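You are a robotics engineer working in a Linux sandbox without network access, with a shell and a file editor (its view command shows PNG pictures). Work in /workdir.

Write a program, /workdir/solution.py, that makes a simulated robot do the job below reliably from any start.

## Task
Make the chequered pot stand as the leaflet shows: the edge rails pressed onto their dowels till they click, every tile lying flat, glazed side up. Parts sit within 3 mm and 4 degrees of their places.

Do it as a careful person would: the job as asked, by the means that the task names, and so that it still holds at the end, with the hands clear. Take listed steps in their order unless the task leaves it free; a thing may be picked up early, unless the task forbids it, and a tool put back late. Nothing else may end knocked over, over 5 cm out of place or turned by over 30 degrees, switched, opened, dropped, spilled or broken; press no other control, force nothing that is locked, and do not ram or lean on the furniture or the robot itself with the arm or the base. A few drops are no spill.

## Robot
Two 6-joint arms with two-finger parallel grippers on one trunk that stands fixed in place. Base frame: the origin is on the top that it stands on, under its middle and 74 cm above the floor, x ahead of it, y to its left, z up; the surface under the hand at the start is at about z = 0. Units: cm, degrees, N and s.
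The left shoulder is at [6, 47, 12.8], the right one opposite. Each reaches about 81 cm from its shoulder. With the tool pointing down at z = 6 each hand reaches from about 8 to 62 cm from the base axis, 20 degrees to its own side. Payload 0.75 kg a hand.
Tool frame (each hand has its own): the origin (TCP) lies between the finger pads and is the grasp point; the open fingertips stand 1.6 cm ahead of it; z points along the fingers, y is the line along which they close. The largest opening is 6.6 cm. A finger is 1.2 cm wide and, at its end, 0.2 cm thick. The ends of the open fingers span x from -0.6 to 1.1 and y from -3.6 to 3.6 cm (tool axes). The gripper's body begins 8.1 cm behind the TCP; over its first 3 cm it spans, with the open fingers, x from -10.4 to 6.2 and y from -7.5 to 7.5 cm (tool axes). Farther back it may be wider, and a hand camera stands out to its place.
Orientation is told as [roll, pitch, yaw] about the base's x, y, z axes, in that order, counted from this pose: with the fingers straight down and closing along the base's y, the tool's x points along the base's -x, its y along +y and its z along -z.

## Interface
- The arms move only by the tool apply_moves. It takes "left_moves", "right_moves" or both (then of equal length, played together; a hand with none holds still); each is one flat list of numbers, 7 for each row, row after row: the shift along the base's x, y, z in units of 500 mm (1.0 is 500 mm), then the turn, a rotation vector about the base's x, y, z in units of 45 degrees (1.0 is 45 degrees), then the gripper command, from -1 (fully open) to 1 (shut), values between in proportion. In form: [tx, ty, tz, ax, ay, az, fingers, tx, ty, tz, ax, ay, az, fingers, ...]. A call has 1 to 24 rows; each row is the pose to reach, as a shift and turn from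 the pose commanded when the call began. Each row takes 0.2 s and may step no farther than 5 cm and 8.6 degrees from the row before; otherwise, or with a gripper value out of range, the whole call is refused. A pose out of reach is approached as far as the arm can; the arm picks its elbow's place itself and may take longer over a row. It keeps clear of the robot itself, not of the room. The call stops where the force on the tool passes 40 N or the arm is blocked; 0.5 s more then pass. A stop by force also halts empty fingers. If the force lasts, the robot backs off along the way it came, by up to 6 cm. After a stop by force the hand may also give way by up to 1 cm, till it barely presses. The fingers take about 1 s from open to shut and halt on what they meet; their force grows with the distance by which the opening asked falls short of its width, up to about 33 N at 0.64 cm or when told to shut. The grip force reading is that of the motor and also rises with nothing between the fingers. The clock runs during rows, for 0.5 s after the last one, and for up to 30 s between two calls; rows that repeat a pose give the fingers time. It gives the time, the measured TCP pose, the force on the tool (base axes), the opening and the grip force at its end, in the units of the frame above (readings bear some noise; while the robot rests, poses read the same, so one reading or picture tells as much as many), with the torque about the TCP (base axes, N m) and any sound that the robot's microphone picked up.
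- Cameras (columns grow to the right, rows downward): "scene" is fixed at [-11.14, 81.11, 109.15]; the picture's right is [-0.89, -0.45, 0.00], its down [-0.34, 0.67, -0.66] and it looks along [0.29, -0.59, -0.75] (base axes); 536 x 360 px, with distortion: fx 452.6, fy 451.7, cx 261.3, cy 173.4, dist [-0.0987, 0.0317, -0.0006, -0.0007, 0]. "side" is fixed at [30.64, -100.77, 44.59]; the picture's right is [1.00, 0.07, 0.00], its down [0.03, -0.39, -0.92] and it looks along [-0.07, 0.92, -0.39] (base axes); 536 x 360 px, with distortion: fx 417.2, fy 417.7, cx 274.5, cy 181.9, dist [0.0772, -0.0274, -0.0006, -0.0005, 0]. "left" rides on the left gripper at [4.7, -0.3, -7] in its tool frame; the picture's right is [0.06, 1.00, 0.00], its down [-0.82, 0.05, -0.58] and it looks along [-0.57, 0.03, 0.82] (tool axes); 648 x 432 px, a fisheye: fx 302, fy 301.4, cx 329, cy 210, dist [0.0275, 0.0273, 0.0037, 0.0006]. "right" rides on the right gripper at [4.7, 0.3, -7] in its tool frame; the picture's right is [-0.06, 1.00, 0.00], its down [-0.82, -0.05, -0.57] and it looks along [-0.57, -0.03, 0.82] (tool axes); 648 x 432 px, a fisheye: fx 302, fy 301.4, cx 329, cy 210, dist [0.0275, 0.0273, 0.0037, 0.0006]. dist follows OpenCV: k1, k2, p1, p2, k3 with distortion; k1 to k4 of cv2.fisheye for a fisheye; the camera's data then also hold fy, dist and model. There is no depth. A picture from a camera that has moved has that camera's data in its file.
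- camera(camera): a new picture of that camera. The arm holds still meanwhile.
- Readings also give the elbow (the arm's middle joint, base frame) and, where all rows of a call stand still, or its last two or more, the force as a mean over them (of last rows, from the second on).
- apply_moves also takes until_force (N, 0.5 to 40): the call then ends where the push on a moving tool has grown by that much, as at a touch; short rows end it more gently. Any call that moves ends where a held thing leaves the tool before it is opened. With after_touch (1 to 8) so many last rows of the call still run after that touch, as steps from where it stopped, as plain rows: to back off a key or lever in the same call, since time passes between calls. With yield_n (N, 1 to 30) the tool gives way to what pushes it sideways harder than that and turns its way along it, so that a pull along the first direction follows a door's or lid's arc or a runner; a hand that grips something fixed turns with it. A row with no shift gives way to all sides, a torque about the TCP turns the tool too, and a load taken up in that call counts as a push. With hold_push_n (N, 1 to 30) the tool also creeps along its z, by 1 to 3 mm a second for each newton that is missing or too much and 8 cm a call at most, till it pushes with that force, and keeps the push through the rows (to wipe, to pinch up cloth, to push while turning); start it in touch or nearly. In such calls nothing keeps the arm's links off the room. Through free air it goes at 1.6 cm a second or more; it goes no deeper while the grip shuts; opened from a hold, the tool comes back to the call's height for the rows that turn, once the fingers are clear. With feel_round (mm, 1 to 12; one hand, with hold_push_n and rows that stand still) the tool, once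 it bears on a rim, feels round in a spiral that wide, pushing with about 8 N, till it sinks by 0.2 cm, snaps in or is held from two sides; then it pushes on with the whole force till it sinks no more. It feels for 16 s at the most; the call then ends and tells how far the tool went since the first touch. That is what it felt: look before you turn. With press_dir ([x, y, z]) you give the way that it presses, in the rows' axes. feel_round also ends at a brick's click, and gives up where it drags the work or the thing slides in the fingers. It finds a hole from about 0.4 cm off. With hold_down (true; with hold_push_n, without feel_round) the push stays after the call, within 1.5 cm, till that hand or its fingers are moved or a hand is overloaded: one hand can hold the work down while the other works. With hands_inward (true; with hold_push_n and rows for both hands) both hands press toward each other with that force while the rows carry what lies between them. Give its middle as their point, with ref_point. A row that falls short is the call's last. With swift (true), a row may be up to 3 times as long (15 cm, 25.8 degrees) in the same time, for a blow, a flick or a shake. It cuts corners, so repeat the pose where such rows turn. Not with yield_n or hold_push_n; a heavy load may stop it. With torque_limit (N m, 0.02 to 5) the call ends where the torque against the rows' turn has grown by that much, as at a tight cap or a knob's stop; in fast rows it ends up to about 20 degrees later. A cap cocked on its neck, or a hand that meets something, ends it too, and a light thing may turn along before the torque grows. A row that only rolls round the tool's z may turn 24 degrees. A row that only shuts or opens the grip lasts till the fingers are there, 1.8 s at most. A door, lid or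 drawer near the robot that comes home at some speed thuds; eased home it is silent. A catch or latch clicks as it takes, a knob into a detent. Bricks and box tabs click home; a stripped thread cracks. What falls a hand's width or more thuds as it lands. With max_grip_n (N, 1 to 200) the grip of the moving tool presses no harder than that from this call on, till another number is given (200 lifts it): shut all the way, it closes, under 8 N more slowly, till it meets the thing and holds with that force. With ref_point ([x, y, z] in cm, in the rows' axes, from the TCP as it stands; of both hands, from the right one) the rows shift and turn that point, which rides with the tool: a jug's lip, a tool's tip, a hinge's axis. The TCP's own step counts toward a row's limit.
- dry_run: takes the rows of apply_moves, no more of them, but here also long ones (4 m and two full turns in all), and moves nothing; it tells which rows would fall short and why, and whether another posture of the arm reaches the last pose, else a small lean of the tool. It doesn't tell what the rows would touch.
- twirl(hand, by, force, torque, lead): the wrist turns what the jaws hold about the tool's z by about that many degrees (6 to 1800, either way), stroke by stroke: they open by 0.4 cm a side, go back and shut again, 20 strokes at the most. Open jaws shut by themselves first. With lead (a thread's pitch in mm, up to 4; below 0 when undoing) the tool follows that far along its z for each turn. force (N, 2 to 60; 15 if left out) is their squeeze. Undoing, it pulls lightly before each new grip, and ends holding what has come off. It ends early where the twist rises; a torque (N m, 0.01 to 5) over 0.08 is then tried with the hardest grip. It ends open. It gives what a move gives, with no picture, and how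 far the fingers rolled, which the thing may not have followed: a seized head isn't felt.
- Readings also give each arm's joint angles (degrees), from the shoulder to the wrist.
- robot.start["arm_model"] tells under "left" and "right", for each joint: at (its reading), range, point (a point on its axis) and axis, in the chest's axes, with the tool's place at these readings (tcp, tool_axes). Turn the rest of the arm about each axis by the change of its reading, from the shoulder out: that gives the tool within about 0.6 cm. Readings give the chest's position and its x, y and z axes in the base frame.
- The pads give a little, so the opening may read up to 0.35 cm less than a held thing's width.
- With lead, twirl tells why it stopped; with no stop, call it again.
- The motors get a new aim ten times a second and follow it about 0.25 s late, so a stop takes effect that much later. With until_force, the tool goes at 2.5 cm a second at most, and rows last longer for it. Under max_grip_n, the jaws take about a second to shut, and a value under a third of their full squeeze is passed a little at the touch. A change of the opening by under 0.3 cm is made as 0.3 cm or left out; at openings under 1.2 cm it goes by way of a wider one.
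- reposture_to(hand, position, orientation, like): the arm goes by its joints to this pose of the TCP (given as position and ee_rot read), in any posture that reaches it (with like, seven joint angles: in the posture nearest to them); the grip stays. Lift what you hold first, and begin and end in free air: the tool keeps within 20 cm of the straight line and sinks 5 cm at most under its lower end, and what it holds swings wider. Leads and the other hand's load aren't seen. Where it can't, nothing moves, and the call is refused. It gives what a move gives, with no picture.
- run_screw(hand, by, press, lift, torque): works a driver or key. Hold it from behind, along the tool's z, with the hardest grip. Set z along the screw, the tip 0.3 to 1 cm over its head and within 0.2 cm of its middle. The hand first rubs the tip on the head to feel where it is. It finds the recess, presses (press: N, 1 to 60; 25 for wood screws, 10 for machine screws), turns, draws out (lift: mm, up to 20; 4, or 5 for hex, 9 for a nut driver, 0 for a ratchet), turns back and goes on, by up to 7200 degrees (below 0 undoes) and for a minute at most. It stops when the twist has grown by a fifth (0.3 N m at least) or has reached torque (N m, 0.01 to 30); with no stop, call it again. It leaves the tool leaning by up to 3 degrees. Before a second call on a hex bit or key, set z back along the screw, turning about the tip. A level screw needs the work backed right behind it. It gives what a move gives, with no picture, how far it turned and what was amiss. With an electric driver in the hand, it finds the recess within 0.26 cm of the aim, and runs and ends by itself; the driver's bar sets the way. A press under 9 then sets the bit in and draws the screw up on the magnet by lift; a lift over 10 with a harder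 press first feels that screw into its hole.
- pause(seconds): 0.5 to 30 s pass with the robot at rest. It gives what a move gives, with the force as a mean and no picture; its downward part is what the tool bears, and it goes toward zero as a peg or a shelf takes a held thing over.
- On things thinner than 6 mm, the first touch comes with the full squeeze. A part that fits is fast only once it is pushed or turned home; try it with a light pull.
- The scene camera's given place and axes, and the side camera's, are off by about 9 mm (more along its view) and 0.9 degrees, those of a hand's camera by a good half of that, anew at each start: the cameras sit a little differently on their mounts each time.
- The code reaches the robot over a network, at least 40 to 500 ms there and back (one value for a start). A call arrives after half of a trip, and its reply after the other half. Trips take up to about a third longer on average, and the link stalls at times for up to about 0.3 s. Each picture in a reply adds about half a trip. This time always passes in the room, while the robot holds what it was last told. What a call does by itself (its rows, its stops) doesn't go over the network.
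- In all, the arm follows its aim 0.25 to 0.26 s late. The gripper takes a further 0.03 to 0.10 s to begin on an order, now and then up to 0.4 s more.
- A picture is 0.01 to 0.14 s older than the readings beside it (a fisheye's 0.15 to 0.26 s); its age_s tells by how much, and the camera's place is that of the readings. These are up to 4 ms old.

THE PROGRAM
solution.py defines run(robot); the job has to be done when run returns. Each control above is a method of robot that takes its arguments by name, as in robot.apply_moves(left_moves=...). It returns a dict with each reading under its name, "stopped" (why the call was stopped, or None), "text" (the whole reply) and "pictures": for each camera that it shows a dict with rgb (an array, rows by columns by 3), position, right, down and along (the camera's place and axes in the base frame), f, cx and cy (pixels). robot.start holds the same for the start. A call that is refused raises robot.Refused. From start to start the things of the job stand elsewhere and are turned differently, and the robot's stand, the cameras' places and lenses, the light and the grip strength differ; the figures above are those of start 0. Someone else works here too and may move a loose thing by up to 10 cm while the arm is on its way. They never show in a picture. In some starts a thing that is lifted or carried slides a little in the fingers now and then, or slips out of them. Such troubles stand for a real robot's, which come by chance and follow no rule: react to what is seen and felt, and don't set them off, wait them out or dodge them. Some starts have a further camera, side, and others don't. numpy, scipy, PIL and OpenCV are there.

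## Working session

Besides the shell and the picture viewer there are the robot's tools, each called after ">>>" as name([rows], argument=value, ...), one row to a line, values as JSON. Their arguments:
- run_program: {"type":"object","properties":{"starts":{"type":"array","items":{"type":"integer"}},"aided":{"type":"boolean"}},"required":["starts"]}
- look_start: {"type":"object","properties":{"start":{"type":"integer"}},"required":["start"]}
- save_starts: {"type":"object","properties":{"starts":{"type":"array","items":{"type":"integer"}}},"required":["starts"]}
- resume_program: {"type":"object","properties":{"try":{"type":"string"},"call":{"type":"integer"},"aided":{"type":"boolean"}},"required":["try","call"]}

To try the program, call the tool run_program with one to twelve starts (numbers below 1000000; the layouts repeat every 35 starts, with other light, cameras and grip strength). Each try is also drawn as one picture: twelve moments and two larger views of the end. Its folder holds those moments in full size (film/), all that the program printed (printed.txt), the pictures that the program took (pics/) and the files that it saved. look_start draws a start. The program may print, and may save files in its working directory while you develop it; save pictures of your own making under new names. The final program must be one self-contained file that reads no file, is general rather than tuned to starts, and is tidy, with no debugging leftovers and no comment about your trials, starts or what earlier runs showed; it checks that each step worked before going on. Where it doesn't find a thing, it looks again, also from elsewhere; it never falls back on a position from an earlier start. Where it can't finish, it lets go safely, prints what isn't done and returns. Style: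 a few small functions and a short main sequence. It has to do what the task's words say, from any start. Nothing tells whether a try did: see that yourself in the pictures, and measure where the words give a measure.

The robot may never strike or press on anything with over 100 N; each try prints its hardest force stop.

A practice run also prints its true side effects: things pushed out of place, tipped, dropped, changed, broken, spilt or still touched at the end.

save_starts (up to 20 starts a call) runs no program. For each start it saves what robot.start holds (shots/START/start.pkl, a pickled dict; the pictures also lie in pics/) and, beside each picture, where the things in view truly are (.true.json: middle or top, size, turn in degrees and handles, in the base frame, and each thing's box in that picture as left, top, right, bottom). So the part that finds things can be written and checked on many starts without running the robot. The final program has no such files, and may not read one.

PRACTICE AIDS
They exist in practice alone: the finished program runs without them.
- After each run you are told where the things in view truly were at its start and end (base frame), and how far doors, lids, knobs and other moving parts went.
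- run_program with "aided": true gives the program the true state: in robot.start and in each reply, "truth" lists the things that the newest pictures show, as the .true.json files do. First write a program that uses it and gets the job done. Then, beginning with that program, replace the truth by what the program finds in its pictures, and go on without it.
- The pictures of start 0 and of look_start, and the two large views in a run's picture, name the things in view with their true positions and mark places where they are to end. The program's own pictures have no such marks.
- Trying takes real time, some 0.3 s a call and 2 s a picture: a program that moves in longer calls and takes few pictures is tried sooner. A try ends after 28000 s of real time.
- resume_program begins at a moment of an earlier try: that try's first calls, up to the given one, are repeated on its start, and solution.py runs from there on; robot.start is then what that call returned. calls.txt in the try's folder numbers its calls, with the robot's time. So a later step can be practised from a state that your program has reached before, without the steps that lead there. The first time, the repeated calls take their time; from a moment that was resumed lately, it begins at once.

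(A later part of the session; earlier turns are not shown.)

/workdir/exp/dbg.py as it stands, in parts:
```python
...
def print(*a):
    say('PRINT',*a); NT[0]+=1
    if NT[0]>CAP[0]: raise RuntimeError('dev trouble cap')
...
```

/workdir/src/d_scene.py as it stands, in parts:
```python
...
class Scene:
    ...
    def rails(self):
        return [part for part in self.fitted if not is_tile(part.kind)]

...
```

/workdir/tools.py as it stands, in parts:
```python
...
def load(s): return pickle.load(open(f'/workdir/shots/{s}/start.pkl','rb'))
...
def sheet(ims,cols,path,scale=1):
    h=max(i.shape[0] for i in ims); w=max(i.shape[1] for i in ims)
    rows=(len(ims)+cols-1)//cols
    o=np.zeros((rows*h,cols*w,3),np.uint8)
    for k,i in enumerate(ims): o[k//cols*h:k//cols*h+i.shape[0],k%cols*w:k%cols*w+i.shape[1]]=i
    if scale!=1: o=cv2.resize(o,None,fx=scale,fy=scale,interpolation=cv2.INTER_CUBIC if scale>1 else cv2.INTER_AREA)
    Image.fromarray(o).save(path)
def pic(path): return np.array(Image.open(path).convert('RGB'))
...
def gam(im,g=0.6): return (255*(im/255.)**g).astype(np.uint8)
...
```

>>> run_program(starts=[100,101,102,103,104,105,106,107,108,109,110,111])

```text
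start 100: the program ran to its end; ended at 939 s after 511 calls; force stops 0; side effects: none; picture: runs/033_start100/film.png
truly, at the start (base frame, cm): blue tile middle [19.2, 6.1, 1.8], turned -76.0 degrees; green tile middle [35.4, 30.2, 1.8], turned -51.0 degrees; blue tile middle [22.5, -11.1, 1.8], turned -93.0 degrees; green tile middle [22.4, -24.4, 1.8], turned 20.0 degrees; blue tile middle [35.6, 22.3, 1.8], turned -178.0 degrees; green tile middle [41.9, -49.0, 1.8], turned 180.0 degrees; blue tile middle [33.6, -45.9, 1.8], turned 24.0 degrees; green tile middle [17.9, 15.6, 1.5], turned 111.0 degrees; blue tile middle [32.5, 15.5, 1.8], turned -91.0 degrees; green tile middle [32.5, -29.5, 1.8], turned -92.0 degrees; blue tile middle [9.3, -27.0, 0.6], turned -170.0 degrees; green tile middle [17.6, 36.5, 1.3], turned 151.0 degrees; long edge rail middle [41.5, 22.8, 1.8], turned -90.0 degrees; long edge rail middle [47.0, 22.8, 1.8], turned -90.0 degrees; short edge rail middle [41.5, -37.0, 1.8], turned 0.0 degrees; short edge rail middle [47.0, -37.0, 1.8], turned 0.0 degrees
truly, at the end (base frame, cm): blue tile middle [31.5, 2.9, 3.4], turned -90.0 degrees; green tile middle [36.7, 2.9, 3.4], turned -89.0 degrees; blue tile middle [36.8, -12.7, 3.4], turned -90.0 degrees; green tile middle [36.8, -7.4, 3.4], turned 0.0 degrees; blue tile middle [41.9, 2.9, 3.4], turned -180.0 degrees; green tile middle [42.0, -12.7, 3.4], turned -179.0 degrees; blue tile middle [41.9, -7.4, 3.4], turned 90.0 degrees; green tile middle [31.5, -2.3, 3.4], turned 0.0 degrees; blue tile middle [36.7, -2.2, 3.4], turned -90.0 degrees; green tile middle [31.6, -12.7, 3.4], turned -89.0 degrees; blue tile middle [31.6, -7.5, 3.4], turned -180.0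 degrees; green tile middle [41.9, -2.2, 3.4], turned -89.0 degrees; long edge rail middle [45.6, -4.8, 3.4], turned -90.0 degrees; long edge rail middle [27.8, -4.9, 3.4], turned -90.0 degrees; short edge rail middle [36.6, 6.6, 3.4], turned 90.0 degrees; short edge rail middle [36.8, -16.4, 3.4], turned 90.0 degrees
Setback: the blue tile isn't where it was.
All rails have clicked and all tiles lie flat.

start 101: the program ran to its end; ended at 1123 s after 564 calls; force stops 0; side effects: none; picture: runs/033_start101/film.png
truly, at the start (base frame, cm): blue tile middle [20.7, 38.4, 1.8], turned 151.0 degrees; green tile middle [33.2, 44.4, 1.8], turned 106.0 degrees; blue tile middle [24.5, -30.6, 1.8], turned -55.0 degrees; green tile middle [8.6, -18.5, 0.6], turned 13.0 degrees; blue tile middle [32.5, 33.5, 1.8], turned -88.0 degrees; green tile middle [40.6, -41.2, 1.5], turned 21.0 degrees; blue tile middle [32.1, -41.1, 1.4], turned 179.0 degrees; green tile middle [24.4, 22.2, 1.8], turned -83.0 degrees; blue tile middle [36.4, 26.0, 1.8], turned 92.0 degrees; green tile middle [32.5, -19.5, 1.8], turned -92.0 degrees; blue tile middle [21.7, -4.6, 1.8], turned 52.0 degrees; green tile middle [17.5, 25.8, 1.3], turned 88.0 degrees; long edge rail middle [41.5, 32.8, 1.8], turned -90.0 degrees; long edge rail middle [47.0, 32.8, 1.8], turned -90.0 degrees; short edge rail middle [41.5, -27.0, 1.8], turned 0.0 degrees; short edge rail middle [47.0, -27.0, 1.8], turned 0.0 degrees
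truly, at the end (base frame, cm): blue tile middle [36.5, 7.9, 3.4], turned -180.0 degrees; green tile middle [36.5, 13.0, 3.4], turned 90.0 degrees; blue tile middle [31.4, 2.5, 3.4], turned 0.0 degrees; green tile middle [31.4, -2.6, 3.4], turned 1.0 degrees; blue tile middle [41.7, 13.1, 3.4], turned -89.0 degrees; green tile middle [36.6, 2.6, 3.4], turned 91.0 degrees; blue tile middle [41.8, 2.7, 3.4], turned 1.0 degrees; green tile middle [31.4, 7.8, 3.4], turned -89.0 degrees; blue tile middle [31.3, 13.0, 3.4], turned 90.0 degrees; green tile middle [41.8, -2.6, 3.4], turned -89.0 degrees; blue tile middle [36.7, -2.6, 3.4], turned 91.0 degrees; green tile middle [41.7, 7.9, 3.4], turned -180.0 degrees; long edge rail middle [45.5, 5.3, 3.4], turned -90.0 degrees; long edge rail middle [27.7, 5.1, 3.4], turned -90.0 degrees; short edge rail middle [36.5, 16.7, 3.4], turned 91.0 degrees; short edge rail middle [36.7, -6.3, 3.4], turned 91.0 degrees
Setback: stopped in row 4 (left hand): the held thing left the tool; the commanded pose is now the measured one.
All rails have clicked and all tiles lie flat.

start 102: the program ran to its end; ended at 1125 s after 545 calls; force stops 0; side effects: none; picture: runs/033_start102/film.png
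truly, at the start (base frame, cm): blue tile middle [20.6, 5.0, 1.8], turned 52.0 degrees; green tile middle [32.5, 31.5, 1.8], turned -86.0 degrees; blue tile middle [17.7, -22.9, 1.5], turned -125.0 degrees; green tile middle [21.8, -4.4, 1.8], turned 79.0 degrees; blue tile middle [34.4, 16.1, 1.8], turned 107.0 degrees; green tile middle [37.5, -50.3, 1.7], turned -11.0 degrees; blue tile middle [35.4, -40.4, 1.8], turned 139.0 degrees; green tile middle [20.8, 12.9, 1.8], turned 89.0 degrees; blue tile middle [52.0, 28.3, 1.5], turned -4.0 degrees; green tile middle [32.5, -29.5, 1.8], turned -92.0 degrees; blue tile middle [23.5, -38.5, 1.8], turned -55.0 degrees; green tile middle [18.7, 32.2, 1.7], turned -113.0 degrees; long edge rail middle [41.5, 22.8, 1.8], turned -90.0 degrees; long edge rail middle [47.0, 22.8, 1.8], turned -90.0 degrees; short edge rail middle [41.5, -37.0, 1.8], turned 0.0 degrees; short edge rail middle [47.0, -37.0, 1.8], turned 0.0 degrees
truly, at the end (base frame, cm): blue tile middle [41.8, 2.9, 3.4], turned 1.0 degrees; green tile middle [36.6, 2.8, 3.4], turned -179.0 degrees; blue tile middle [41.9, -7.6, 3.4], turned 91.0 degrees; green tile middle [42.0, -12.7, 3.4], turned 91.0 degrees; blue tile middle [36.7, -2.4, 3.4], turned 91.0 degrees; green tile middle [31.6, -12.8, 3.4], turned 91.0 degrees; blue tile middle [31.6, -7.6, 3.4], turned -179.0 degrees; green tile middle [41.8, -2.4, 3.4], turned -179.0 degrees; blue tile middle [31.4, 2.7, 3.4], turned 1.0 degrees; green tile middle [36.7, -7.6, 3.4], turned -89.0 degrees; blue tile middle [36.8, -12.8, 3.4], turned 1.0 degrees; green tile middle [31.4, -2.5, 3.4], turned 1.0 degrees; long edge rail middle [45.6, -4.9, 3.4], turned -89.0 degrees; long edge rail middle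 [27.8, -5.1, 3.4], turned 91.0 degrees; short edge rail middle [36.5, 6.5, 3.4], turned 91.0 degrees; short edge rail middle [36.9, -16.5, 3.4], turned 91.0 degrees
All rails have clicked and all tiles lie flat.

start 103: the program ran to its end; ended at 962 s after 532 calls; force stops 0; side effects: none; picture: runs/033_start103/film.png
truly, at the start (base frame, cm): blue tile middle [14.5, 30.6, 0.6], turned -122.0 degrees; green tile middle [34.0, 49.8, 1.8], turned 99.0 degrees; blue tile middle [5.8, -12.7, 0.6], turned 134.0 degrees; green tile middle [30.3, -34.2, 1.8], turned 24.0 degrees; blue tile middle [52.1, 34.1, 1.4], turned -88.0 degrees; green tile middle [52.4, -29.9, 1.4], turned -87.0 degrees; blue tile middle [42.1, -34.6, 1.8], turned -66.0 degrees; green tile middle [18.0, 17.4, 1.5], turned 133.0 degrees; blue tile middle [32.5, 30.5, 1.8], turned -91.0 degrees; green tile middle [32.5, -14.5, 1.8], turned -92.0 degrees; blue tile middle [12.0, -23.7, 0.6], turned -141.0 degrees; green tile middle [24.1, 52.5, 1.4], turned 149.0 degrees; long edge rail middle [41.5, 37.8, 1.8], turned -90.0 degrees; long edge rail middle [47.0, 37.8, 1.8], turned -90.0 degrees; short edge rail middle [41.5, -22.0, 1.8], turned 0.0 degrees; short edge rail middle [47.0, -22.0, 1.8], turned 0.0 degrees
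truly, at the end (base frame, cm): blue tile middle [36.9, 12.8, 3.4], turned -90.0 degrees; green tile middle [42.0, 12.7, 3.4], turned 89.0 degrees; blue tile middle [36.8, 2.4, 3.4], turned 89.0 degrees; green tile middle [36.8, 7.5, 3.4], turned -91.0 degrees; blue tile middle [31.7, 18.1, 3.4], turned -91.0 degrees; green tile middle [31.5, 2.4, 3.4], turned -91.0 degrees; blue tile middle [42.0, 7.5, 3.4], turned -91.0 degrees; green tile middle [31.7, 12.9, 3.4], turned 179.0 degrees; blue tile middle [42.2, 18.0, 3.4], turned -91.0 degrees; green tile middle [42.0, 2.3, 3.4], turned -90.0 degrees; blue tile middle [31.6, 7.6, 3.4], turned 89.0 degrees; green tile middle [36.9, 18.0, 3.4], turned 90.0 degrees; long edge rail middle [27.9, 10.3, 3.4], turned -91.0 degrees; long edge rail middle [45.7, 10.1, 3.4], turned -91.0 degrees; short edge rail middle [36.7, -1.3, 3.4], turned 89.0 degrees; short edge rail middle [37.0, 21.7, 3.4], turned 89.0 degrees
Setback: stopped in row 5 (right hand): the held thing left the tool; the commanded pose is now the measured one.
All rails have clicked and all tiles lie flat.

start 104: the program ran to its end; ended at 1087 s after 551 calls; force stops 0; side effects: none; picture: runs/033_start104/film.png
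truly, at the start (base frame, cm): blue tile middle [11.6, 30.5, 0.6], turned -75.0 degrees; green tile middle [35.6, 42.2, 1.8], turned -59.0 degrees; blue tile middle [25.4, -23.6, 1.8], turned -58.0 degrees; green tile middle [14.3, 6.3, 0.6], turned 146.0 degrees; blue tile middle [33.7, 32.5, 1.8], turned -102.0 degrees; green tile middle [40.9, -39.1, 1.8], turned 95.0 degrees; blue tile middle [32.5, -27.5, 1.8], turned -87.0 degrees; green tile middle [25.1, 22.9, 1.8], turned 90.0 degrees; blue tile middle [32.5, 25.5, 1.8], turned -91.0 degrees; green tile middle [32.5, -19.5, 1.8], turned -92.0 degrees; blue tile middle [28.3, -39.8, 1.8], turned 50.0 degrees; green tile middle [17.5, 18.0, 1.4], turned 29.0 degrees; long edge rail middle [41.5, 32.8, 1.8], turned -90.0 degrees; long edge rail middle [47.0, 32.8, 1.8], turned -90.0 degrees; short edge rail middle [41.5, -27.0, 1.8], turned 0.0 degrees; short edge rail middle [47.0, -27.0, 1.8], turned 0.0 degrees
truly, at the end (base frame, cm): blue tile middle [41.0, 12.5, 3.4], turned 1.0 degrees; green tile middle [30.7, 7.1, 3.4], turned -89.0 degrees; blue tile middle [36.1, -3.1, 3.4], turned 1.0 degrees; green tile middle [41.1, 7.3, 3.4], turned -89.0 degrees; blue tile middle [35.9, 7.2, 3.4], turned -89.0 degrees; green tile middle [41.3, -3.0, 3.4], turned -179.0 degrees; blue tile middle [30.8, 1.9, 3.4], turned 1.0 degrees; green tile middle [35.8, 12.4, 3.4], turned 91.0 degrees; blue tile middle [30.6, 12.3, 3.4], turned -89.0 degrees; green tile middle [30.9, -3.3, 3.4], turned -89.0 degrees; blue tile middle [41.2, 2.1, 3.4], turned 1.0 degrees; green tile middle [36.0, 2.0, 3.4], turned -179.0 degrees; long edge rail middle [44.8, 4.8, 3.4], turned 91.0 degrees; long edge rail middle [27.1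, 4.4, 3.4], turned -89.0 degrees; short edge rail middle [35.7, 16.1, 3.4], turned 91.0 degrees; short edge rail middle [36.2, -6.9, 3.4], turned 91.0 degrees
Setback: stopped in row 9 (left hand): the held thing left the tool; the commanded pose is now the measured one.
Setback: stopped in row 4 (left hand): the held thing left the tool; the commanded pose is now the measured one.
All rails have clicked and all tiles lie flat.

start 105: the program ran to its end; ended at 1274 s after 569 calls; force stops 1, the hardest at 40 N; side effects: none; picture: runs/033_start105/film.png
truly, at the start (base frame, cm): blue tile middle [18.1, 33.3, 1.5], turned 0.0 degrees; green tile middle [32.5, 31.5, 1.8], turned -86.0 degrees; blue tile middle [15.3, -32.8, 0.6], turned -100.0 degrees; green tile middle [16.8, -9.9, 1.3], turned 13.0 degrees; blue tile middle [32.5, 23.5, 1.8], turned -88.0 degrees; green tile middle [35.0, -49.8, 1.8], turned 96.0 degrees; blue tile middle [35.1, -42.0, 1.8], turned 86.0 degrees; green tile middle [16.2, 5.1, 1.2], turned 52.0 degrees; blue tile middle [32.5, 15.5, 1.8], turned -91.0 degrees; green tile middle [32.5, -29.5, 1.8], turned -92.0 degrees; blue tile middle [8.0, -15.7, 0.6], turned 136.0 degrees; green tile middle [3.7, 14.6, 0.6], turned 101.0 degrees; long edge rail middle [41.5, 22.8, 1.8], turned -90.0 degrees; long edge rail middle [47.0, 22.8, 1.8], turned -90.0 degrees; short edge rail middle [41.5, -37.0, 1.8], turned 0.0 degrees; short edge rail middle [47.0, -37.0, 1.8], turned 0.0 degrees
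truly, at the end (base frame, cm): blue tile middle [36.6, -2.2, 3.4], turned 90.0 degrees; green tile middle [31.4, -2.2, 3.4], turned -180.0 degrees; blue tile middle [41.8, -7.3, 3.4], turned 0.0 degrees; green tile middle [41.8, -12.5, 3.4], turned 0.0 degrees; blue tile middle [41.8, 3.0, 3.4], turned -90.0 degrees; green tile middle [41.9, -2.2, 3.4], turned -180.0 degrees; blue tile middle [36.7, -12.5, 3.4], turned 90.0 degrees; green tile middle [36.6, -7.4, 3.4], turned 0.0 degrees; blue tile middle [31.4, 3.1, 3.4], turned -90.0 degrees; green tile middle [31.4, -12.6, 3.4], turned -90.0 degrees; blue tile middle [31.4, -7.4, 3.4], turned 90.0 degrees; green tile middle [36.6, 3.0, 3.4], turned -180.0 degrees; long edge rail middle [45.5, -4.7, 3.4], turned -90.0 degrees; long edge rail middle [27.7, -4.8, 3.4], turned -90.0 degrees; short edge rail middle [36.6, 6.7, 3.4], turned -90.0 degrees; short edge rail middle [36.7, -16.3, 3.4], turned 90.0 degrees
Setback: the short rail isn't where it was.
Setback: stopped in row 11 (right hand): the force on the tool passed its limit at 40 N (the readings are from after the stop); the commanded pose is now the measured one.
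All rails have clicked and all tiles lie flat.

start 106: the program ran to its end; ended at 1125 s after 561 calls; force stops 0; side effects: none; picture: runs/033_start106/film.png
truly, at the start (base frame, cm): blue tile middle [10.5, 20.4, 0.6], turned -115.0 degrees; green tile middle [32.5, 41.5, 1.8], turned -86.0 degrees; blue tile middle [22.1, -7.7, 1.8], turned -76.0 degrees; green tile middle [16.8, -34.6, 1.3], turned -108.0 degrees; blue tile middle [32.8, 32.5, 1.8], turned 11.0 degrees; green tile middle [43.9, -40.8, 1.5], turned -1.0 degrees; blue tile middle [32.5, -27.5, 1.8], turned -87.0 degrees; green tile middle [20.4, 8.0, 1.8], turned -72.0 degrees; blue tile middle [32.5, 25.5, 1.8], turned -91.0 degrees; green tile middle [32.5, -19.5, 1.8], turned -92.0 degrees; blue tile middle [22.3, -26.7, 1.8], turned 62.0 degrees; green tile middle [22.1, 45.1, 1.8], turned 88.0 degrees; long edge rail middle [41.5, 32.8, 1.8], turned -90.0 degrees; long edge rail middle [47.0, 32.8, 1.8], turned -90.0 degrees; short edge rail middle [41.5, -27.0, 1.8], turned 0.0 degrees; short edge rail middle [47.0, -27.0, 1.8], turned 0.0 degrees
truly, at the end (base frame, cm): blue tile middle [36.8, 7.4, 3.4], turned -91.0 degrees; green tile middle [36.9, 12.6, 3.4], turned -91.0 degrees; blue tile middle [36.7, -3.0, 3.4], turned -91.0 degrees; green tile middle [36.8, 2.2, 3.4], turned -1.0 degrees; blue tile middle [31.6, 12.7, 3.4], turned -1.0 degrees; green tile middle [31.5, -2.9, 3.4], turned 89.0 degrees; blue tile middle [31.6, 2.2, 3.4], turned -1.0 degrees; green tile middle [31.6, 7.5, 3.4], turned -90.0 degrees; blue tile middle [42.1, 12.6, 3.4], turned -91.0 degrees; green tile middle [41.9, -3.1, 3.4], turned -91.0 degrees; blue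 tile middle [42.0, 2.2, 3.4], turned -1.0 degrees; green tile middle [42.0, 7.3, 3.4], turned 179.0 degrees; long edge rail middle [45.7, 4.7, 3.4], turned -91.0 degrees; long edge rail middle [27.9, 4.9, 3.4], turned -91.0 degrees; short edge rail middle [36.9, 16.3, 3.4], turned 89.0 degrees; short edge rail middle [36.7, -6.7, 3.4], turned 89.0 degrees
All rails have clicked and all tiles lie flat.

start 107: the program ran to its end; ended at 1066 s after 539 calls; force stops 0; side effects: none; picture: runs/033_start107/film.png
truly, at the start (base frame, cm): blue tile middle [17.7, 12.3, 1.4], turned 106.0 degrees; green tile middle [33.2, 41.6, 1.6], turned -91.0 degrees; blue tile middle [17.3, -22.4, 1.4], turned 27.0 degrees; green tile middle [24.9, -35.2, 1.8], turned 167.0 degrees; blue tile middle [33.4, 29.3, 1.8], turned 75.0 degrees; green tile middle [33.6, -42.8, 1.8], turned 145.0 degrees; blue tile middle [32.5, -32.5, 1.8], turned -87.0 degrees; green tile middle [22.3, -13.6, 1.8], turned -140.0 degrees; blue tile middle [32.5, 20.5, 1.8], turned -91.0 degrees; green tile middle [32.5, -24.5, 1.8], turned -92.0 degrees; blue tile middle [12.0, -34.0, 0.6], turned -3.0 degrees; green tile middle [9.4, 23.6, 0.6], turned -1.0 degrees; long edge rail middle [41.5, 27.8, 1.8], turned -90.0 degrees; long edge rail middle [47.0, 27.8, 1.8], turned -90.0 degrees; short edge rail middle [41.5, -32.0, 1.8], turned 0.0 degrees; short edge rail middle [47.0, -32.0, 1.8], turned 0.0 degrees
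truly, at the end (base frame, cm): blue tile middle [36.6, 2.6, 3.4], turned 180.0 degrees; green tile middle [41.9, 2.5, 3.4], turned 180.0 degrees; blue tile middle [36.6, -7.8, 3.4], turned 0.0 degrees; green tile middle [41.8, -7.8, 3.4], turned 90.0 degrees; blue tile middle [41.9, 7.8, 3.4], turned 0.0 degrees; green tile middle [31.5, 2.6, 3.4], turned -90.0 degrees; blue tile middle [31.4, -2.6, 3.4], turned -90.0 degrees; green tile middle [31.5, -7.8, 3.4], turned 180.0 degrees; blue tile middle [31.5, 7.8, 3.4], turned -90.0 degrees; green tile middle [36.7, -2.6, 3.4], turned 0.0 degrees; blue tile middle [41.8, -2.7, 3.4], turned 90.0 degrees; green tile middle [36.6, 7.8, 3.4], turned 0.0 degrees; long edge rail middle [45.6, 0.0, 3.4], turned -90.0 degrees; long edge rail middle [27.8, 0.0, 3.4], turned -90.0 degrees; short edge rail middle [36.6, -11.5, 3.4], turned 90.0 degrees; short edge rail middle [36.7, 11.5, 3.4], turned 90.0 degrees
All rails have clicked and all tiles lie flat.

start 108: the program ran to its end; ended at 900 s after 514 calls; force stops 0; side effects: none; picture: runs/033_start108/film.png
truly, at the start (base frame, cm): blue tile middle [20.5, 23.0, 1.8], turned 121.0 degrees; green tile middle [32.5, 31.5, 1.8], turned -86.0 degrees; blue tile middle [11.7, 1.0, 0.6], turned 115.0 degrees; green tile middle [20.9, -28.9, 1.8], turned -78.0 degrees; blue tile middle [32.5, 23.5, 1.8], turned -88.0 degrees; green tile middle [34.5, -49.8, 1.8], turned -133.0 degrees; blue tile middle [33.7, -42.3, 1.8], turned 83.0 degrees; green tile middle [12.2, 9.8, 0.6], turned 165.0 degrees; blue tile middle [36.1, 16.4, 1.8], turned -86.0 degrees; green tile middle [32.5, -29.5, 1.8], turned -92.0 degrees; blue tile middle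 [23.7, -46.8, 1.8], turned -31.0 degrees; green tile middle [19.9, 34.4, 1.8], turned -90.0 degrees; long edge rail middle [41.5, 22.8, 1.8], turned -90.0 degrees; long edge rail middle [47.0, 22.8, 1.8], turned -90.0 degrees; short edge rail middle [41.5, -37.0, 1.8], turned 0.0 degrees; short edge rail middle [47.0, -37.0, 1.8], turned 0.0 degrees
truly, at the end (base frame, cm): blue tile middle [31.6, 2.6, 3.4], turned 90.0 degrees; green tile middle [36.9, 2.5, 3.4], turned 180.0 degrees; blue tile middle [41.9, -7.9, 3.4], turned 0.0 degrees; green tile middle [31.5, -13.0, 3.4], turned -90.0 degrees; blue tile middle [36.7, -2.6, 3.4], turned -90.0 degrees; green tile middle [41.9, -13.0, 3.4], turned -91.0 degrees; blue tile middle [36.7, -13.1, 3.4], turned 90.0 degrees; green tile middle [31.5, -2.6, 3.4], turned -90.0 degrees; blue tile middle [42.0, 2.5, 3.4], turned -90.0 degrees; green tile middle [36.7, -7.8, 3.4], turned -90.0 degrees; blue tile middle [31.5, -7.8, 3.4], turned 0.0 degrees; green tile middle [42.0, -2.7, 3.4], turned 0.0 degrees; long edge rail middle [27.9, -5.1, 3.4], turned -90.0 degrees; long edge rail middle [45.7, -5.3, 3.4], turned -90.0 degrees; short edge rail middle [36.9, 6.3, 3.4], turned 90.0 degrees; short edge rail middle [36.7, -16.7, 3.4], turned 90.0 degrees
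Setback: the long rail isn't where it was.
All rails have clicked and all tiles lie flat.

start 109: the program ran to its end; ended at 990 s after 538 calls; force stops 0; side effects: none; picture: runs/033_start109/film.png
truly, at the start (base frame, cm): blue tile middle [21.1, 31.9, 1.8], turned -48.0 degrees; green tile middle [33.8, 47.0, 1.5], turned 14.0 degrees; blue tile middle [16.4, -26.1, 1.3], turned -34.0 degrees; green tile middle [24.2, -24.3, 1.8], turned 166.0 degrees; blue tile middle [31.9, 31.8, 1.8], turned -1.0 degrees; green tile middle [33.5, -38.5, 1.8], turned 160.0 degrees; blue tile middle [40.6, -39.9, 1.8], turned -95.0 degrees; green tile middle [21.1, 1.7, 1.8], turned -39.0 degrees; blue tile middle [31.5, 22.9, 1.8], turned 28.0 degrees; green tile middle [32.5, -19.5, 1.8], turned -92.0 degrees; blue tile middle [21.2, -40.5, 1.6], turned -63.0 degrees; green tile middle [11.1, 30.4, 0.6], turned -3.0 degrees; long edge rail middle [41.5, 32.8, 1.8], turned -90.0 degrees; long edge rail middle [47.0, 32.8, 1.8], turned -90.0 degrees; short edge rail middle [41.5, -27.0, 1.8], turned 0.0 degrees; short edge rail middle [47.0, -27.0, 1.8], turned 0.0 degrees
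truly, at the end (base frame, cm): blue tile middle [41.4, 13.4, 3.4], turned -88.0 degrees; green tile middle [41.5, 8.2, 3.4], turned -88.0 degrees; blue tile middle [41.8, 3.1, 3.4], turned -88.0 degrees; green tile middle [42.0, -2.1, 3.4], turned -178.0 degrees; blue tile middle [36.3, 8.0, 3.4], turned 2.0 degrees; green tile middle [31.7, -2.6, 3.4], turned -178.0 degrees; blue tile middle [31.4, 2.6, 3.4], turned 2.0 degrees; green tile middle [31.1, 7.8, 3.4], turned 2.0 degrees; blue tile middle [30.9, 13.0, 3.4], turned 2.0 degrees; green tile middle [36.6, 2.9, 3.4], turned -88.0 degrees; blue tile middle [36.8, -2.4, 3.4], turned 92.0 degrees; green tile middle [36.1, 13.2, 3.4], turned 2.0 degrees; long edge rail middle [45.4, 5.8, 3.4], turned -88.0 degrees; long edge rail middle [27.6, 5.1, 3.4], turned -88.0 degrees; short edge rail middle [36.0, 16.9, 3.4], turned 92.0 degrees; short edge rail middle [37.0, -6.1, 3.4], turned 92.0 degrees
All rails have clicked and all tiles lie flat.

start 110: the program ran to its end; ended at 973 s after 520 calls; force stops 0; side effects: none; picture: runs/033_start110/film.png
truly, at the start (base frame, cm): blue tile middle [18.6, 29.6, 1.7], turned 137.0 degrees; green tile middle [33.2, 37.2, 1.5], turned -26.0 degrees; blue tile middle [21.6, -25.7, 1.8], turned -162.0 degrees; green tile middle [22.2, -42.3, 1.8], turned 35.0 degrees; blue tile middle [35.6, 29.1, 1.8], turned -165.0 degrees; green tile middle [34.2, -49.9, 1.8], turned -77.0 degrees; blue tile middle [35.4, -38.2, 1.8], turned 41.0 degrees; green tile middle [21.7, -0.7, 1.8], turned -7.0 degrees; blue tile middle [31.0, 13.4, 1.8], turned 86.0 degrees; green tile middle [33.8, -27.4, 1.8], turned -74.0 degrees; blue tile middle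 [10.4, -25.7, 0.6], turned 62.0 degrees; green tile middle [20.2, 8.1, 1.8], turned 65.0 degrees; long edge rail middle [41.5, 22.8, 1.8], turned -90.0 degrees; long edge rail middle [47.0, 22.8, 1.8], turned -90.0 degrees; short edge rail middle [41.5, -37.0, 1.8], turned 0.0 degrees; short edge rail middle [47.0, -37.0, 1.8], turned 0.0 degrees
truly, at the end (base frame, cm): blue tile middle [36.8, -2.2, 3.4], turned -90.0 degrees; green tile middle [36.8, 3.1, 3.4], turned -89.0 degrees; blue tile middle [36.8, -12.6, 3.4], turned -180.0 degrees; green tile middle [42.0, -2.1, 3.4], turned 180.0 degrees; blue tile middle [42.0, 3.1, 3.4], turned -180.0 degrees; green tile middle [36.8, -7.3, 3.4], turned 0.0 degrees; blue tile middle [42.0, -7.3, 3.4], turned 90.0 degrees; green tile middle [31.6, -2.1, 3.4], turned 0.0 degrees; blue tile middle [31.6, 3.1, 3.4], turned 90.0 degrees; green tile middle [31.6, -12.6, 3.4], turned -90.0 degrees; blue tile middle [31.6, -7.4, 3.4], turned 90.0 degrees; green tile middle [42.0, -12.5, 3.4], turned 0.0 degrees; long edge rail middle [45.7, -4.7, 3.4], turned -90.0 degrees; long edge rail middle [27.9, -4.8, 3.4], turned -90.0 degrees; short edge rail middle [36.8, 6.8, 3.4], turned 90.0 degrees; short edge rail middle [36.8, -16.2, 3.4], turned 90.0 degrees
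All rails have clicked and all tiles lie flat.

start 111: the program ran to its end; ended at 1039 s after 542 calls; force stops 0; side effects: none; picture: runs/033_start111/film.png
truly, at the start (base frame, cm): blue tile middle [21.3, 6.5, 1.8], turned 173.0 degrees; green tile middle [34.9, 35.6, 1.8], turned -46.0 degrees; blue tile middle [12.1, -17.0, 0.6], turned -67.0 degrees; green tile middle [12.9, -31.7, 0.6], turned -13.0 degrees; blue tile middle [31.3, 24.6, 1.8], turned 90.0 degrees; green tile middle [36.8, -51.3, 1.4], turned 116.0 degrees; blue tile middle [34.7, -39.7, 1.8], turned -160.0 degrees; green tile middle [8.2, 24.0, 0.6], turned -3.0 degrees; blue tile middle [32.5, 15.5, 1.8], turned -91.0 degrees; green tile middle [32.5, -29.5, 1.8], turned -92.0 degrees; blue tile middle [22.6, -22.8, 1.8], turned 174.0 degrees; green tile middle [11.8, 13.7, 0.6], turned -177.0 degrees; long edge rail middle [41.5, 22.8, 1.8], turned -90.0 degrees; long edge rail middle [47.0, 22.8, 1.8], turned -90.0 degrees; short edge rail middle [41.5, -37.0, 1.8], turned 0.0 degrees; short edge rail middle [47.0, -37.0, 1.8], turned 0.0 degrees
truly, at the end (base frame, cm): blue tile middle [41.9, 3.2, 3.4], turned -180.0 degrees; green tile middle [31.4, -1.9, 3.4], turned 180.0 degrees; blue tile middle [36.6, -12.4, 3.4], turned -90.0 degrees; green tile middle [41.9, -12.4, 3.4], turned 0.0 degrees; blue tile middle [31.5, 3.3, 3.4], turned 90.0 degrees; green tile middle [31.4, -12.4, 3.4], turned -180.0 degrees; blue tile middle [31.5, -7.2, 3.4], turned -90.0 degrees; green tile middle [36.6, 3.3, 3.4], turned 0.0 degrees; blue tile middle [36.6, -2.0, 3.4], turned -90.0 degrees; green tile middle [36.7, -7.2, 3.4], turned -90.0 degrees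; blue tile middle [41.8, -7.2, 3.4], turned -180.0 degrees; green tile middle [41.8, -2.0, 3.4], turned -90.0 degrees; long edge rail middle [45.6, -4.5, 3.4], turned -90.0 degrees; long edge rail middle [27.8, -4.6, 3.4], turned -90.0 degrees; short edge rail middle [36.6, 6.9, 3.4], turned 90.0 degrees; short edge rail middle [36.7, -16.1, 3.4], turned 90.0 degrees
All rails have clicked and all tiles lie flat.
```

```bash
cd /workdir; cmp solution.py runs/033_start100/solution.py && echo same; ls runs/033_start105 runs/033_start105/film; cat runs/033_start105/printed.txt; grep -n -i -E 'stop|force' runs/033_start105/calls.txt | head
```

```text
same
runs/033_start105:
calls.txt
film
film.png
pics
printed.txt
solution.py

runs/033_start105/film:
00_0s.png
01_42s.png
02_96s.png
03_144s.png
04_200s.png
05_285s.png
06_447s.png
07_622s.png
08_768s.png
09_901s.png
10_1111s.png
11_1274s.png
Setback: the short rail isn't where it was.
Setback: stopped in row 11 (right hand): the force on the tool passed its limit at 40 N (the readings are from after the stop); the commanded pose is now the measured one.
All rails have clicked and all tiles lie flat.
```

View /workdir/runs/033_start105/film.png

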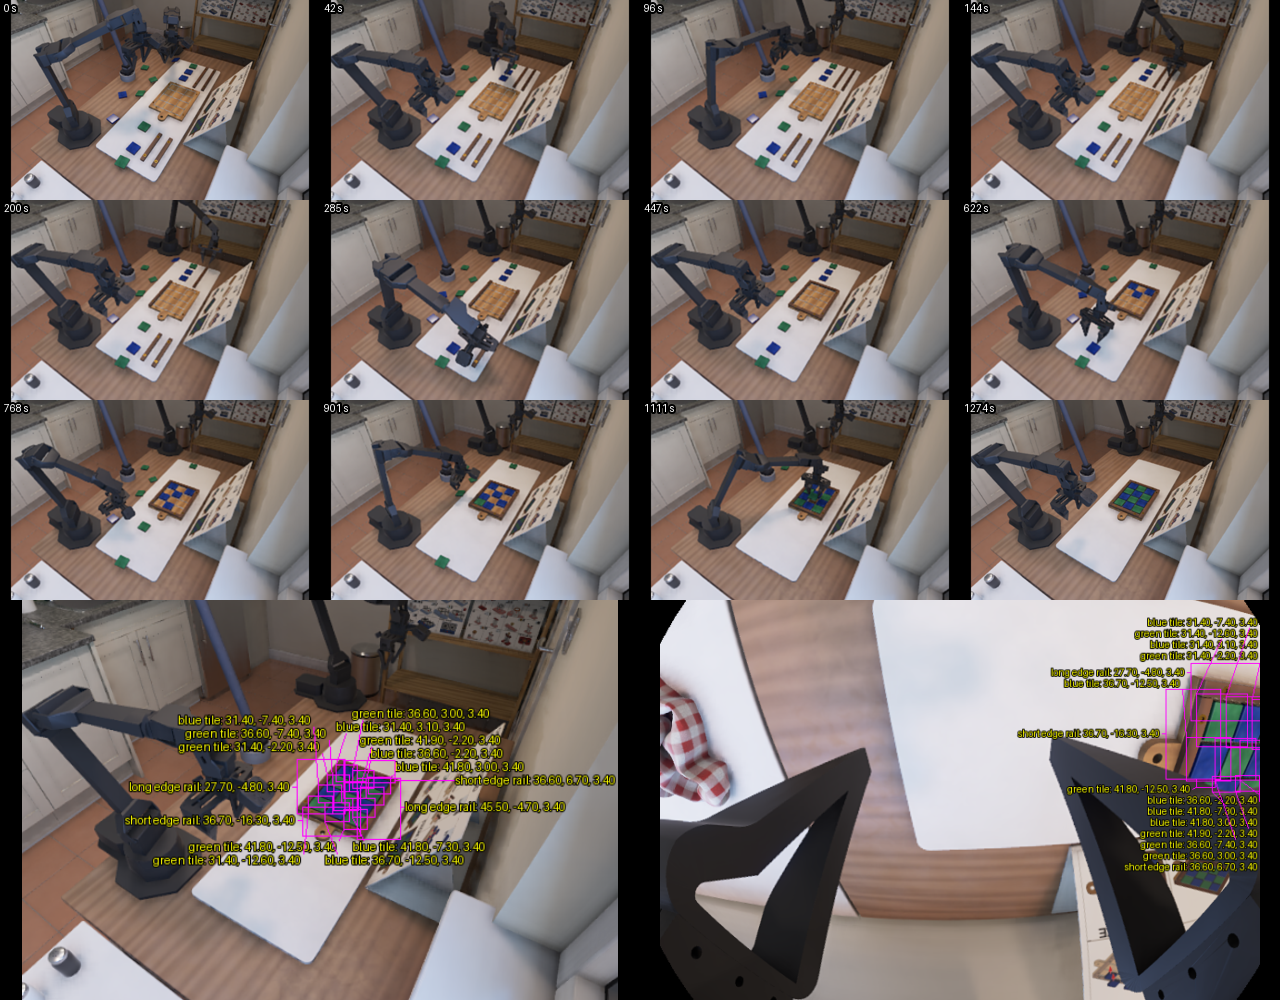

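```bash
cd /workdir; cat > meas.py <<'E'
"""End states (x y yaw; kinds in the order of the reply) against the leaflet's places, board pose taken from the four rails."""
import sys, numpy as np
KINDS='bgbgbgbgbgbgLLSS'
def check(name,text):
    v=np.array(text.split(),float).reshape(16,3); xy=v[:,:2]; c=xy[12:].mean(0)
    L=xy[12:14][np.argsort(xy[12:14,0])]; S=xy[14:][np.argsort(xy[14:,1])]
    a=(np.arctan2(*(L[1]-L[0])[::-1])+np.arctan2(*(S[1]-S[0])[::-1])-np.pi/2)/2
    p=(xy-c)@np.array([[np.cos(a),-np.sin(a)],[np.sin(a),np.cos(a)]])
    places=[('L',x,0) for x in(8.9,-8.9)]+[('S',0,y) for y in(11.5,-11.5)]+[('b' if (i+j)%2 else 'g',(i-1)*5.2,(j-1.5)*5.2) for i in range(3) for j in range(4)]
    off=[min(np.hypot(x-q[0],y-q[1]) for k2,q in zip(KINDS,p) if k2==k) for k,x,y in places]
    turn=abs((v[:,2]-np.degrees(a)+45)%90-45)
    print(name,'worst offset %.1f mm, worst turn %.1f deg, board at'%(10*max(off),turn.max()),c.round(1),'%.1f deg'%np.degrees(a),'OK' if max(off)<.3 and turn.max()<4 else 'FAIL')
for l in open(sys.argv[1]):
    if l.strip(): check(*l.split(':'))
E
cat > end033.txt <<'E'
100: 31.5 2.9 -90 36.7 2.9 -89 36.8 -12.7 -90 36.8 -7.4 0 41.9 2.9 -180 42.0 -12.7 -179 41.9 -7.4 90 31.5 -2.3 0 36.7 -2.2 -90 31.6 -12.7 -89 31.6 -7.5 -180 41.9 -2.2 -89 45.6 -4.8 -90 27.8 -4.9 -90 36.6 6.6 90 36.8 -16.4 90
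101: 36.5 7.9 -180 36.5 13.0 90 31.4 2.5 0 31.4 -2.6 1 41.7 13.1 -89 36.6 2.6 91 41.8 2.7 1 31.4 7.8 -89 31.3 13.0 90 41.8 -2.6 -89 36.7 -2.6 91 41.7 7.9 -180 45.5 5.3 -90 27.7 5.1 -90 36.5 16.7 91 36.7 -6.3 91
102: 41.8 2.9 1 36.6 2.8 -179 41.9 -7.6 91 42.0 -12.7 91 36.7 -2.4 91 31.6 -12.8 91 31.6 -7.6 -179 41.8 -2.4 -179 31.4 2.7 1 36.7 -7.6 -89 36.8 -12.8 1 31.4 -2.5 1 45.6 -4.9 -89 27.8 -5.1 91 36.5 6.5 91 36.9 -16.5 91
103: 36.9 12.8 -90 42.0 12.7 89 36.8 2.4 89 36.8 7.5 -91 31.7 18.1 -91 31.5 2.4 -91 42.0 7.5 -91 31.7 12.9 179 42.2 18.0 -91 42.0 2.3 -90 31.6 7.6 89 36.9 18.0 90 27.9 10.3 -91 45.7 10.1 -91 36.7 -1.3 89 37.0 21.7 89
104: 41.0 12.5 1 30.7 7.1 -89 36.1 -3.1 1 41.1 7.3 -89 35.9 7.2 -89 41.3 -3.0 -179 30.8 1.9 1 35.8 12.4 91 30.6 12.3 -89 30.9 -3.3 -89 41.2 2.1 1 36.0 2.0 -179 44.8 4.8 91 27.1 4.4 -89 35.7 16.1 91 36.2 -6.9 91
105: 36.6 -2.2 90 31.4 -2.2 -180 41.8 -7.3 0 41.8 -12.5 0 41.8 3.0 -90 41.9 -2.2 -180 36.7 -12.5 90 36.6 -7.4 0 31.4 3.1 -90 31.4 -12.6 -90 31.4 -7.4 90 36.6 3.0 -180 45.5 -4.7 -90 27.7 -4.8 -90 36.6 6.7 -90 36.7 -16.3 90
106: 36.8 7.4 -91 36.9 12.6 -91 36.7 -3.0 -91 36.8 2.2 -1 31.6 12.7 -1 31.5 -2.9 89 31.6 2.2 -1 31.6 7.5 -90 42.1 12.6 -91 41.9 -3.1 -91 42.0 2.2 -1 42.0 7.3 179 45.7 4.7 -91 27.9 4.9 -91 36.9 16.3 89 36.7 -6.7 89
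107: 36.6 2.6 180 41.9 2.5 180 36.6 -7.8 0 41.8 -7.8 90 41.9 7.8 0 31.5 2.6 -90 31.4 -2.6 -90 31.5 -7.8 180 31.5 7.8 -90 36.7 -2.6 0 41.8 -2.7 90 36.6 7.8 0 45.6 0.0 -90 27.8 0.0 -90 36.6 -11.5 90 36.7 11.5 90
108: 31.6 2.6 90 36.9 2.5 180 41.9 -7.9 0 31.5 -13.0 -90 36.7 -2.6 -90 41.9 -13.0 -91 36.7 -13.1 90 31.5 -2.6 -90 42.0 2.5 -90 36.7 -7.8 -90 31.5 -7.8 0 42.0 -2.7 0 27.9 -5.1 -90 45.7 -5.3 -90 36.9 6.3 90 36.7 -16.7 90
109: 41.4 13.4 -88 41.5 8.2 -88 41.8 3.1 -88 42.0 -2.1 -178 36.3 8.0 2 31.7 -2.6 -178 31.4 2.6 2 31.1 7.8 2 30.9 13.0 2 36.6 2.9 -88 36.8 -2.4 92 36.1 13.2 2 45.4 5.8 -88 27.6 5.1 -88 36.0 16.9 92 37.0 -6.1 92
110: 36.8 -2.2 -90 36.8 3.1 -89 36.8 -12.6 -180 42.0 -2.1 180 42.0 3.1 -180 36.8 -7.3 0 42.0 -7.3 90 31.6 -2.1 0 31.6 3.1 90 31.6 -12.6 -90 31.6 -7.4 90 42.0 -12.5 0 45.7 -4.7 -90 27.9 -4.8 -90 36.8 6.8 90 36.8 -16.2 90
111: 41.9 3.2 -180 31.4 -1.9 180 36.6 -12.4 -90 41.9 -12.4 0 31.5 3.3 90 31.4 -12.4 -180 31.5 -7.2 -90 36.6 3.3 0 36.6 -2.0 -90 36.7 -7.2 -90 41.8 -7.2 -180 41.8 -2.0 -90 45.6 -4.5 -90 27.8 -4.6 -90 36.6 6.9 90 36.7 -16.1 90
E
python3 meas.py end033.txt
python3 - <<'E'
import glob,json,numpy as np
fs=sorted(glob.glob('/workdir/runs/033_start105/pics/*.json'))
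calls=[l.split() for l in open('/workdir/runs/033_start105/calls.txt')]
cams=[c for c in calls if c[-1]=='camera']
print(len(fs),len(cams), json.load(open(fs[10])).keys())
for f,c in zip(fs[-len(cams):],cams):
    d=json.load(open(f))
    if 'right' in f and 540<float(c[1])<1100: print(f[-14:-5],c[0],c[1],np.round(d['position'],0),end=' | ')
E
```

```text
100 worst offset 1.1 mm, worst turn 0.6 deg, board at [36.7 -4.9] 0.4 deg OK
101 worst offset 1.2 mm, worst turn 0.6 deg, board at [36.6  5.2] 0.6 deg OK
102 worst offset 1.0 mm, worst turn 0.2 deg, board at [36.7 -5. ] 0.8 deg OK
103 worst offset 1.0 mm, worst turn 0.7 deg, board at [36.8 10.2] -0.7 deg OK
104 worst offset 1.0 mm, worst turn 0.3 deg, board at [36.   4.6] 1.3 deg OK
105 worst offset 1.0 mm, worst turn 0.3 deg, board at [36.6 -4.8] 0.3 deg OK
106 worst offset 0.9 mm, worst turn 0.6 deg, board at [36.8  4.8] -0.6 deg OK
107 worst offset 1.1 mm, worst turn 0.1 deg, board at [36.7  0. ] -0.1 deg OK
108 worst offset 1.4 mm, worst turn 0.6 deg, board at [36.8 -5.2] -0.6 deg OK
109 worst offset 1.0 mm, worst turn 0.4 deg, board at [36.5  5.4] 2.4 deg OK
110 worst offset 0.8 mm, worst turn 0.8 deg, board at [36.8 -4.7] 0.2 deg OK
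111 worst offset 1.2 mm, worst turn 0.3 deg, board at [36.7 -4.6] 0.3 deg OK
142 138 dict_keys(['position', 'right', 'down', 'along', 'f', 'cx', 'cy', 'fy', 'dist', 'model', 'age_s'])
324_right 278 622.0 [ 34. -43.  18.] | 327_right 281 628.0 [ 35. -43.  13.] | 331_right 285 634.9 [ 35. -43.  15.] | 333_right 287 640.2 [ 36. -14.  17.] | 336_right 290 646.9 [ 36. -14.  15.] | 349_right 302 674.5 [ 36. -14.  18.] | 351_right 304 679.8 [ 14. -35.  16.] | 354_right 307 686.0 [ 15. -35.  11.] | 361_right 313 701.1 [ 14. -29.  28.] | 363_right 315 706.8 [  8. -16.  17.] | 366_right 318 713.8 [  7. -16.  12.] | 370_right 322 721.0 [  7. -16.  14.] | 372_right 324 726.1 [30. -7. 18.] | 376_right 327 732.7 [30. -7. 15.] | 387_right 338 756.9 [30. -7. 18.] | 389_right 340 762.1 [ 14. -34.  17.] | 391_right 342 767.6 [ 15. -32.  17.] | 394_right 344 773.1 [ 15. -34.  16.] | 397_right 347 781.5 [ 15. -32.  12.] | 400_right 350 790.3 [ 15. -34.  12.] | 406_right 356 803.4 [ 15. -34.  14.] | 409_right 358 809.5 [43. -8. 17.] | 412_right 361 816.1 [43. -8. 15.] | 424_right 373 843.6 [43. -8. 17.] | 426_right 375 849.4 [ 32. -31.  16.] | 430_right 378 855.4 [ 32. -31.  13.] | 434_right 382 862.5 [ 32. -31.  15.] | 436_right 384 866.6 [ 31. -14.  18.] | 439_right 387 873.2 [ 31. -14.  15.] | 450_right 398 895.6 [ 31. -14.  18.] | 453_right 400 901.4 [ 13. -12.  16.] | 455_right 402 904.5 [ 12. -10.  16.] | 458_right 405 910.8 [ 11. -11.  11.] | 462_right 409 918.2 [ 12. -11.  13.] | 464_right 411 923.3 [ 39. -13.  17.] | 467_right 414 929.8 [ 39. -13.  15.] | 479_right 425 953.0 [ 39. -13.  18.] | 481_right 427 959.0 [ 35. -50.  17.] | 484_right 430 965.2 [ 35. -51.  13.] | 488_right 434 972.2 [ 35. -51.  15.] | 491_right 437 979.7 [43. -2. 17.] | 494_right 440 986.4 [43. -3. 15.] | 504_right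 449 1003.7 [43. -2. 18.] | 538_right 482 1088.7 [19.  2. 16.] | 541_right 485 1095.0 [17.  2. 12.] | 
```

```bash
cd /workdir; sed -n '303,314p;339,357p' runs/033_start105/calls.txt | tr '\n' ';'; python3 - <<'E'
from tools import *
sheet([gam(pic(f'/workdir/runs/033_start105/pics/{k}_right.png'),.75) for k in (351,354,361,394,397,400)],2,'/workdir/v/a.png')
for k in (351,354,389,391,394,397,400,406):
    d=json.load(open(f'/workdir/runs/033_start105/pics/{k}_right.json')); print(k,np.round(d['position'],1),np.round(d['along'],2),np.round(d['right'],2))
E
```

```text
303 679.4 s apply_moves;304 679.8 s camera;305 682.9 s apply_moves;306 685.6 s apply_moves;307 686.0 s camera;308 689.1 s apply_moves;309 692.1 s apply_moves;310 693.6 s apply_moves;311 699.3 s apply_moves;312 700.8 s apply_moves;313 701.1 s camera;314 706.4 s apply_moves;339 761.7 s apply_moves;340 762.1 s camera;341 767.2 s apply_moves;342 767.6 s camera;343 772.8 s apply_moves;344 773.1 s camera;345 778.5 s apply_moves;346 781.1 s apply_moves;347 781.5 s camera;348 787.2 s apply_moves;349 789.9 s apply_moves;350 790.3 s camera;351 793.2 s apply_moves;352 796.3 s apply_moves;353 799.4 s apply_moves;354 801.2 s apply_moves;355 803.0 s apply_moves;356 803.4 s camera;357 809.1 s apply_moves;351 [ 14.  -34.7  16.5] [ 0.09  0.31 -0.94] [-0.98  0.2  -0.03]
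354 [ 15.1 -35.3  11.4] [ 0.02  0.4  -0.92] [-0.97  0.24  0.08]
389 [ 14.4 -34.   16.5] [ 0.04  0.28 -0.96] [-0.97  0.25  0.03]
391 [ 15.1 -32.3  16.6] [ 0.17 -0.05 -0.98] [ 0.24  0.97 -0.01]
394 [ 15.  -34.3  16.5] [ 0.02  0.28 -0.96] [-0.97  0.24  0.05]
397 [ 15.1 -32.4  12.1] [ 0.17 -0.03 -0.99] [0.24 0.97 0.01]
400 [ 14.7 -34.2  11.9] [ 0.04  0.26 -0.97] [-0.97  0.24  0.02]
406 [ 14.6 -34.2  14.1] [ 0.03  0.25 -0.97] [-0.97  0.23  0.03]
```

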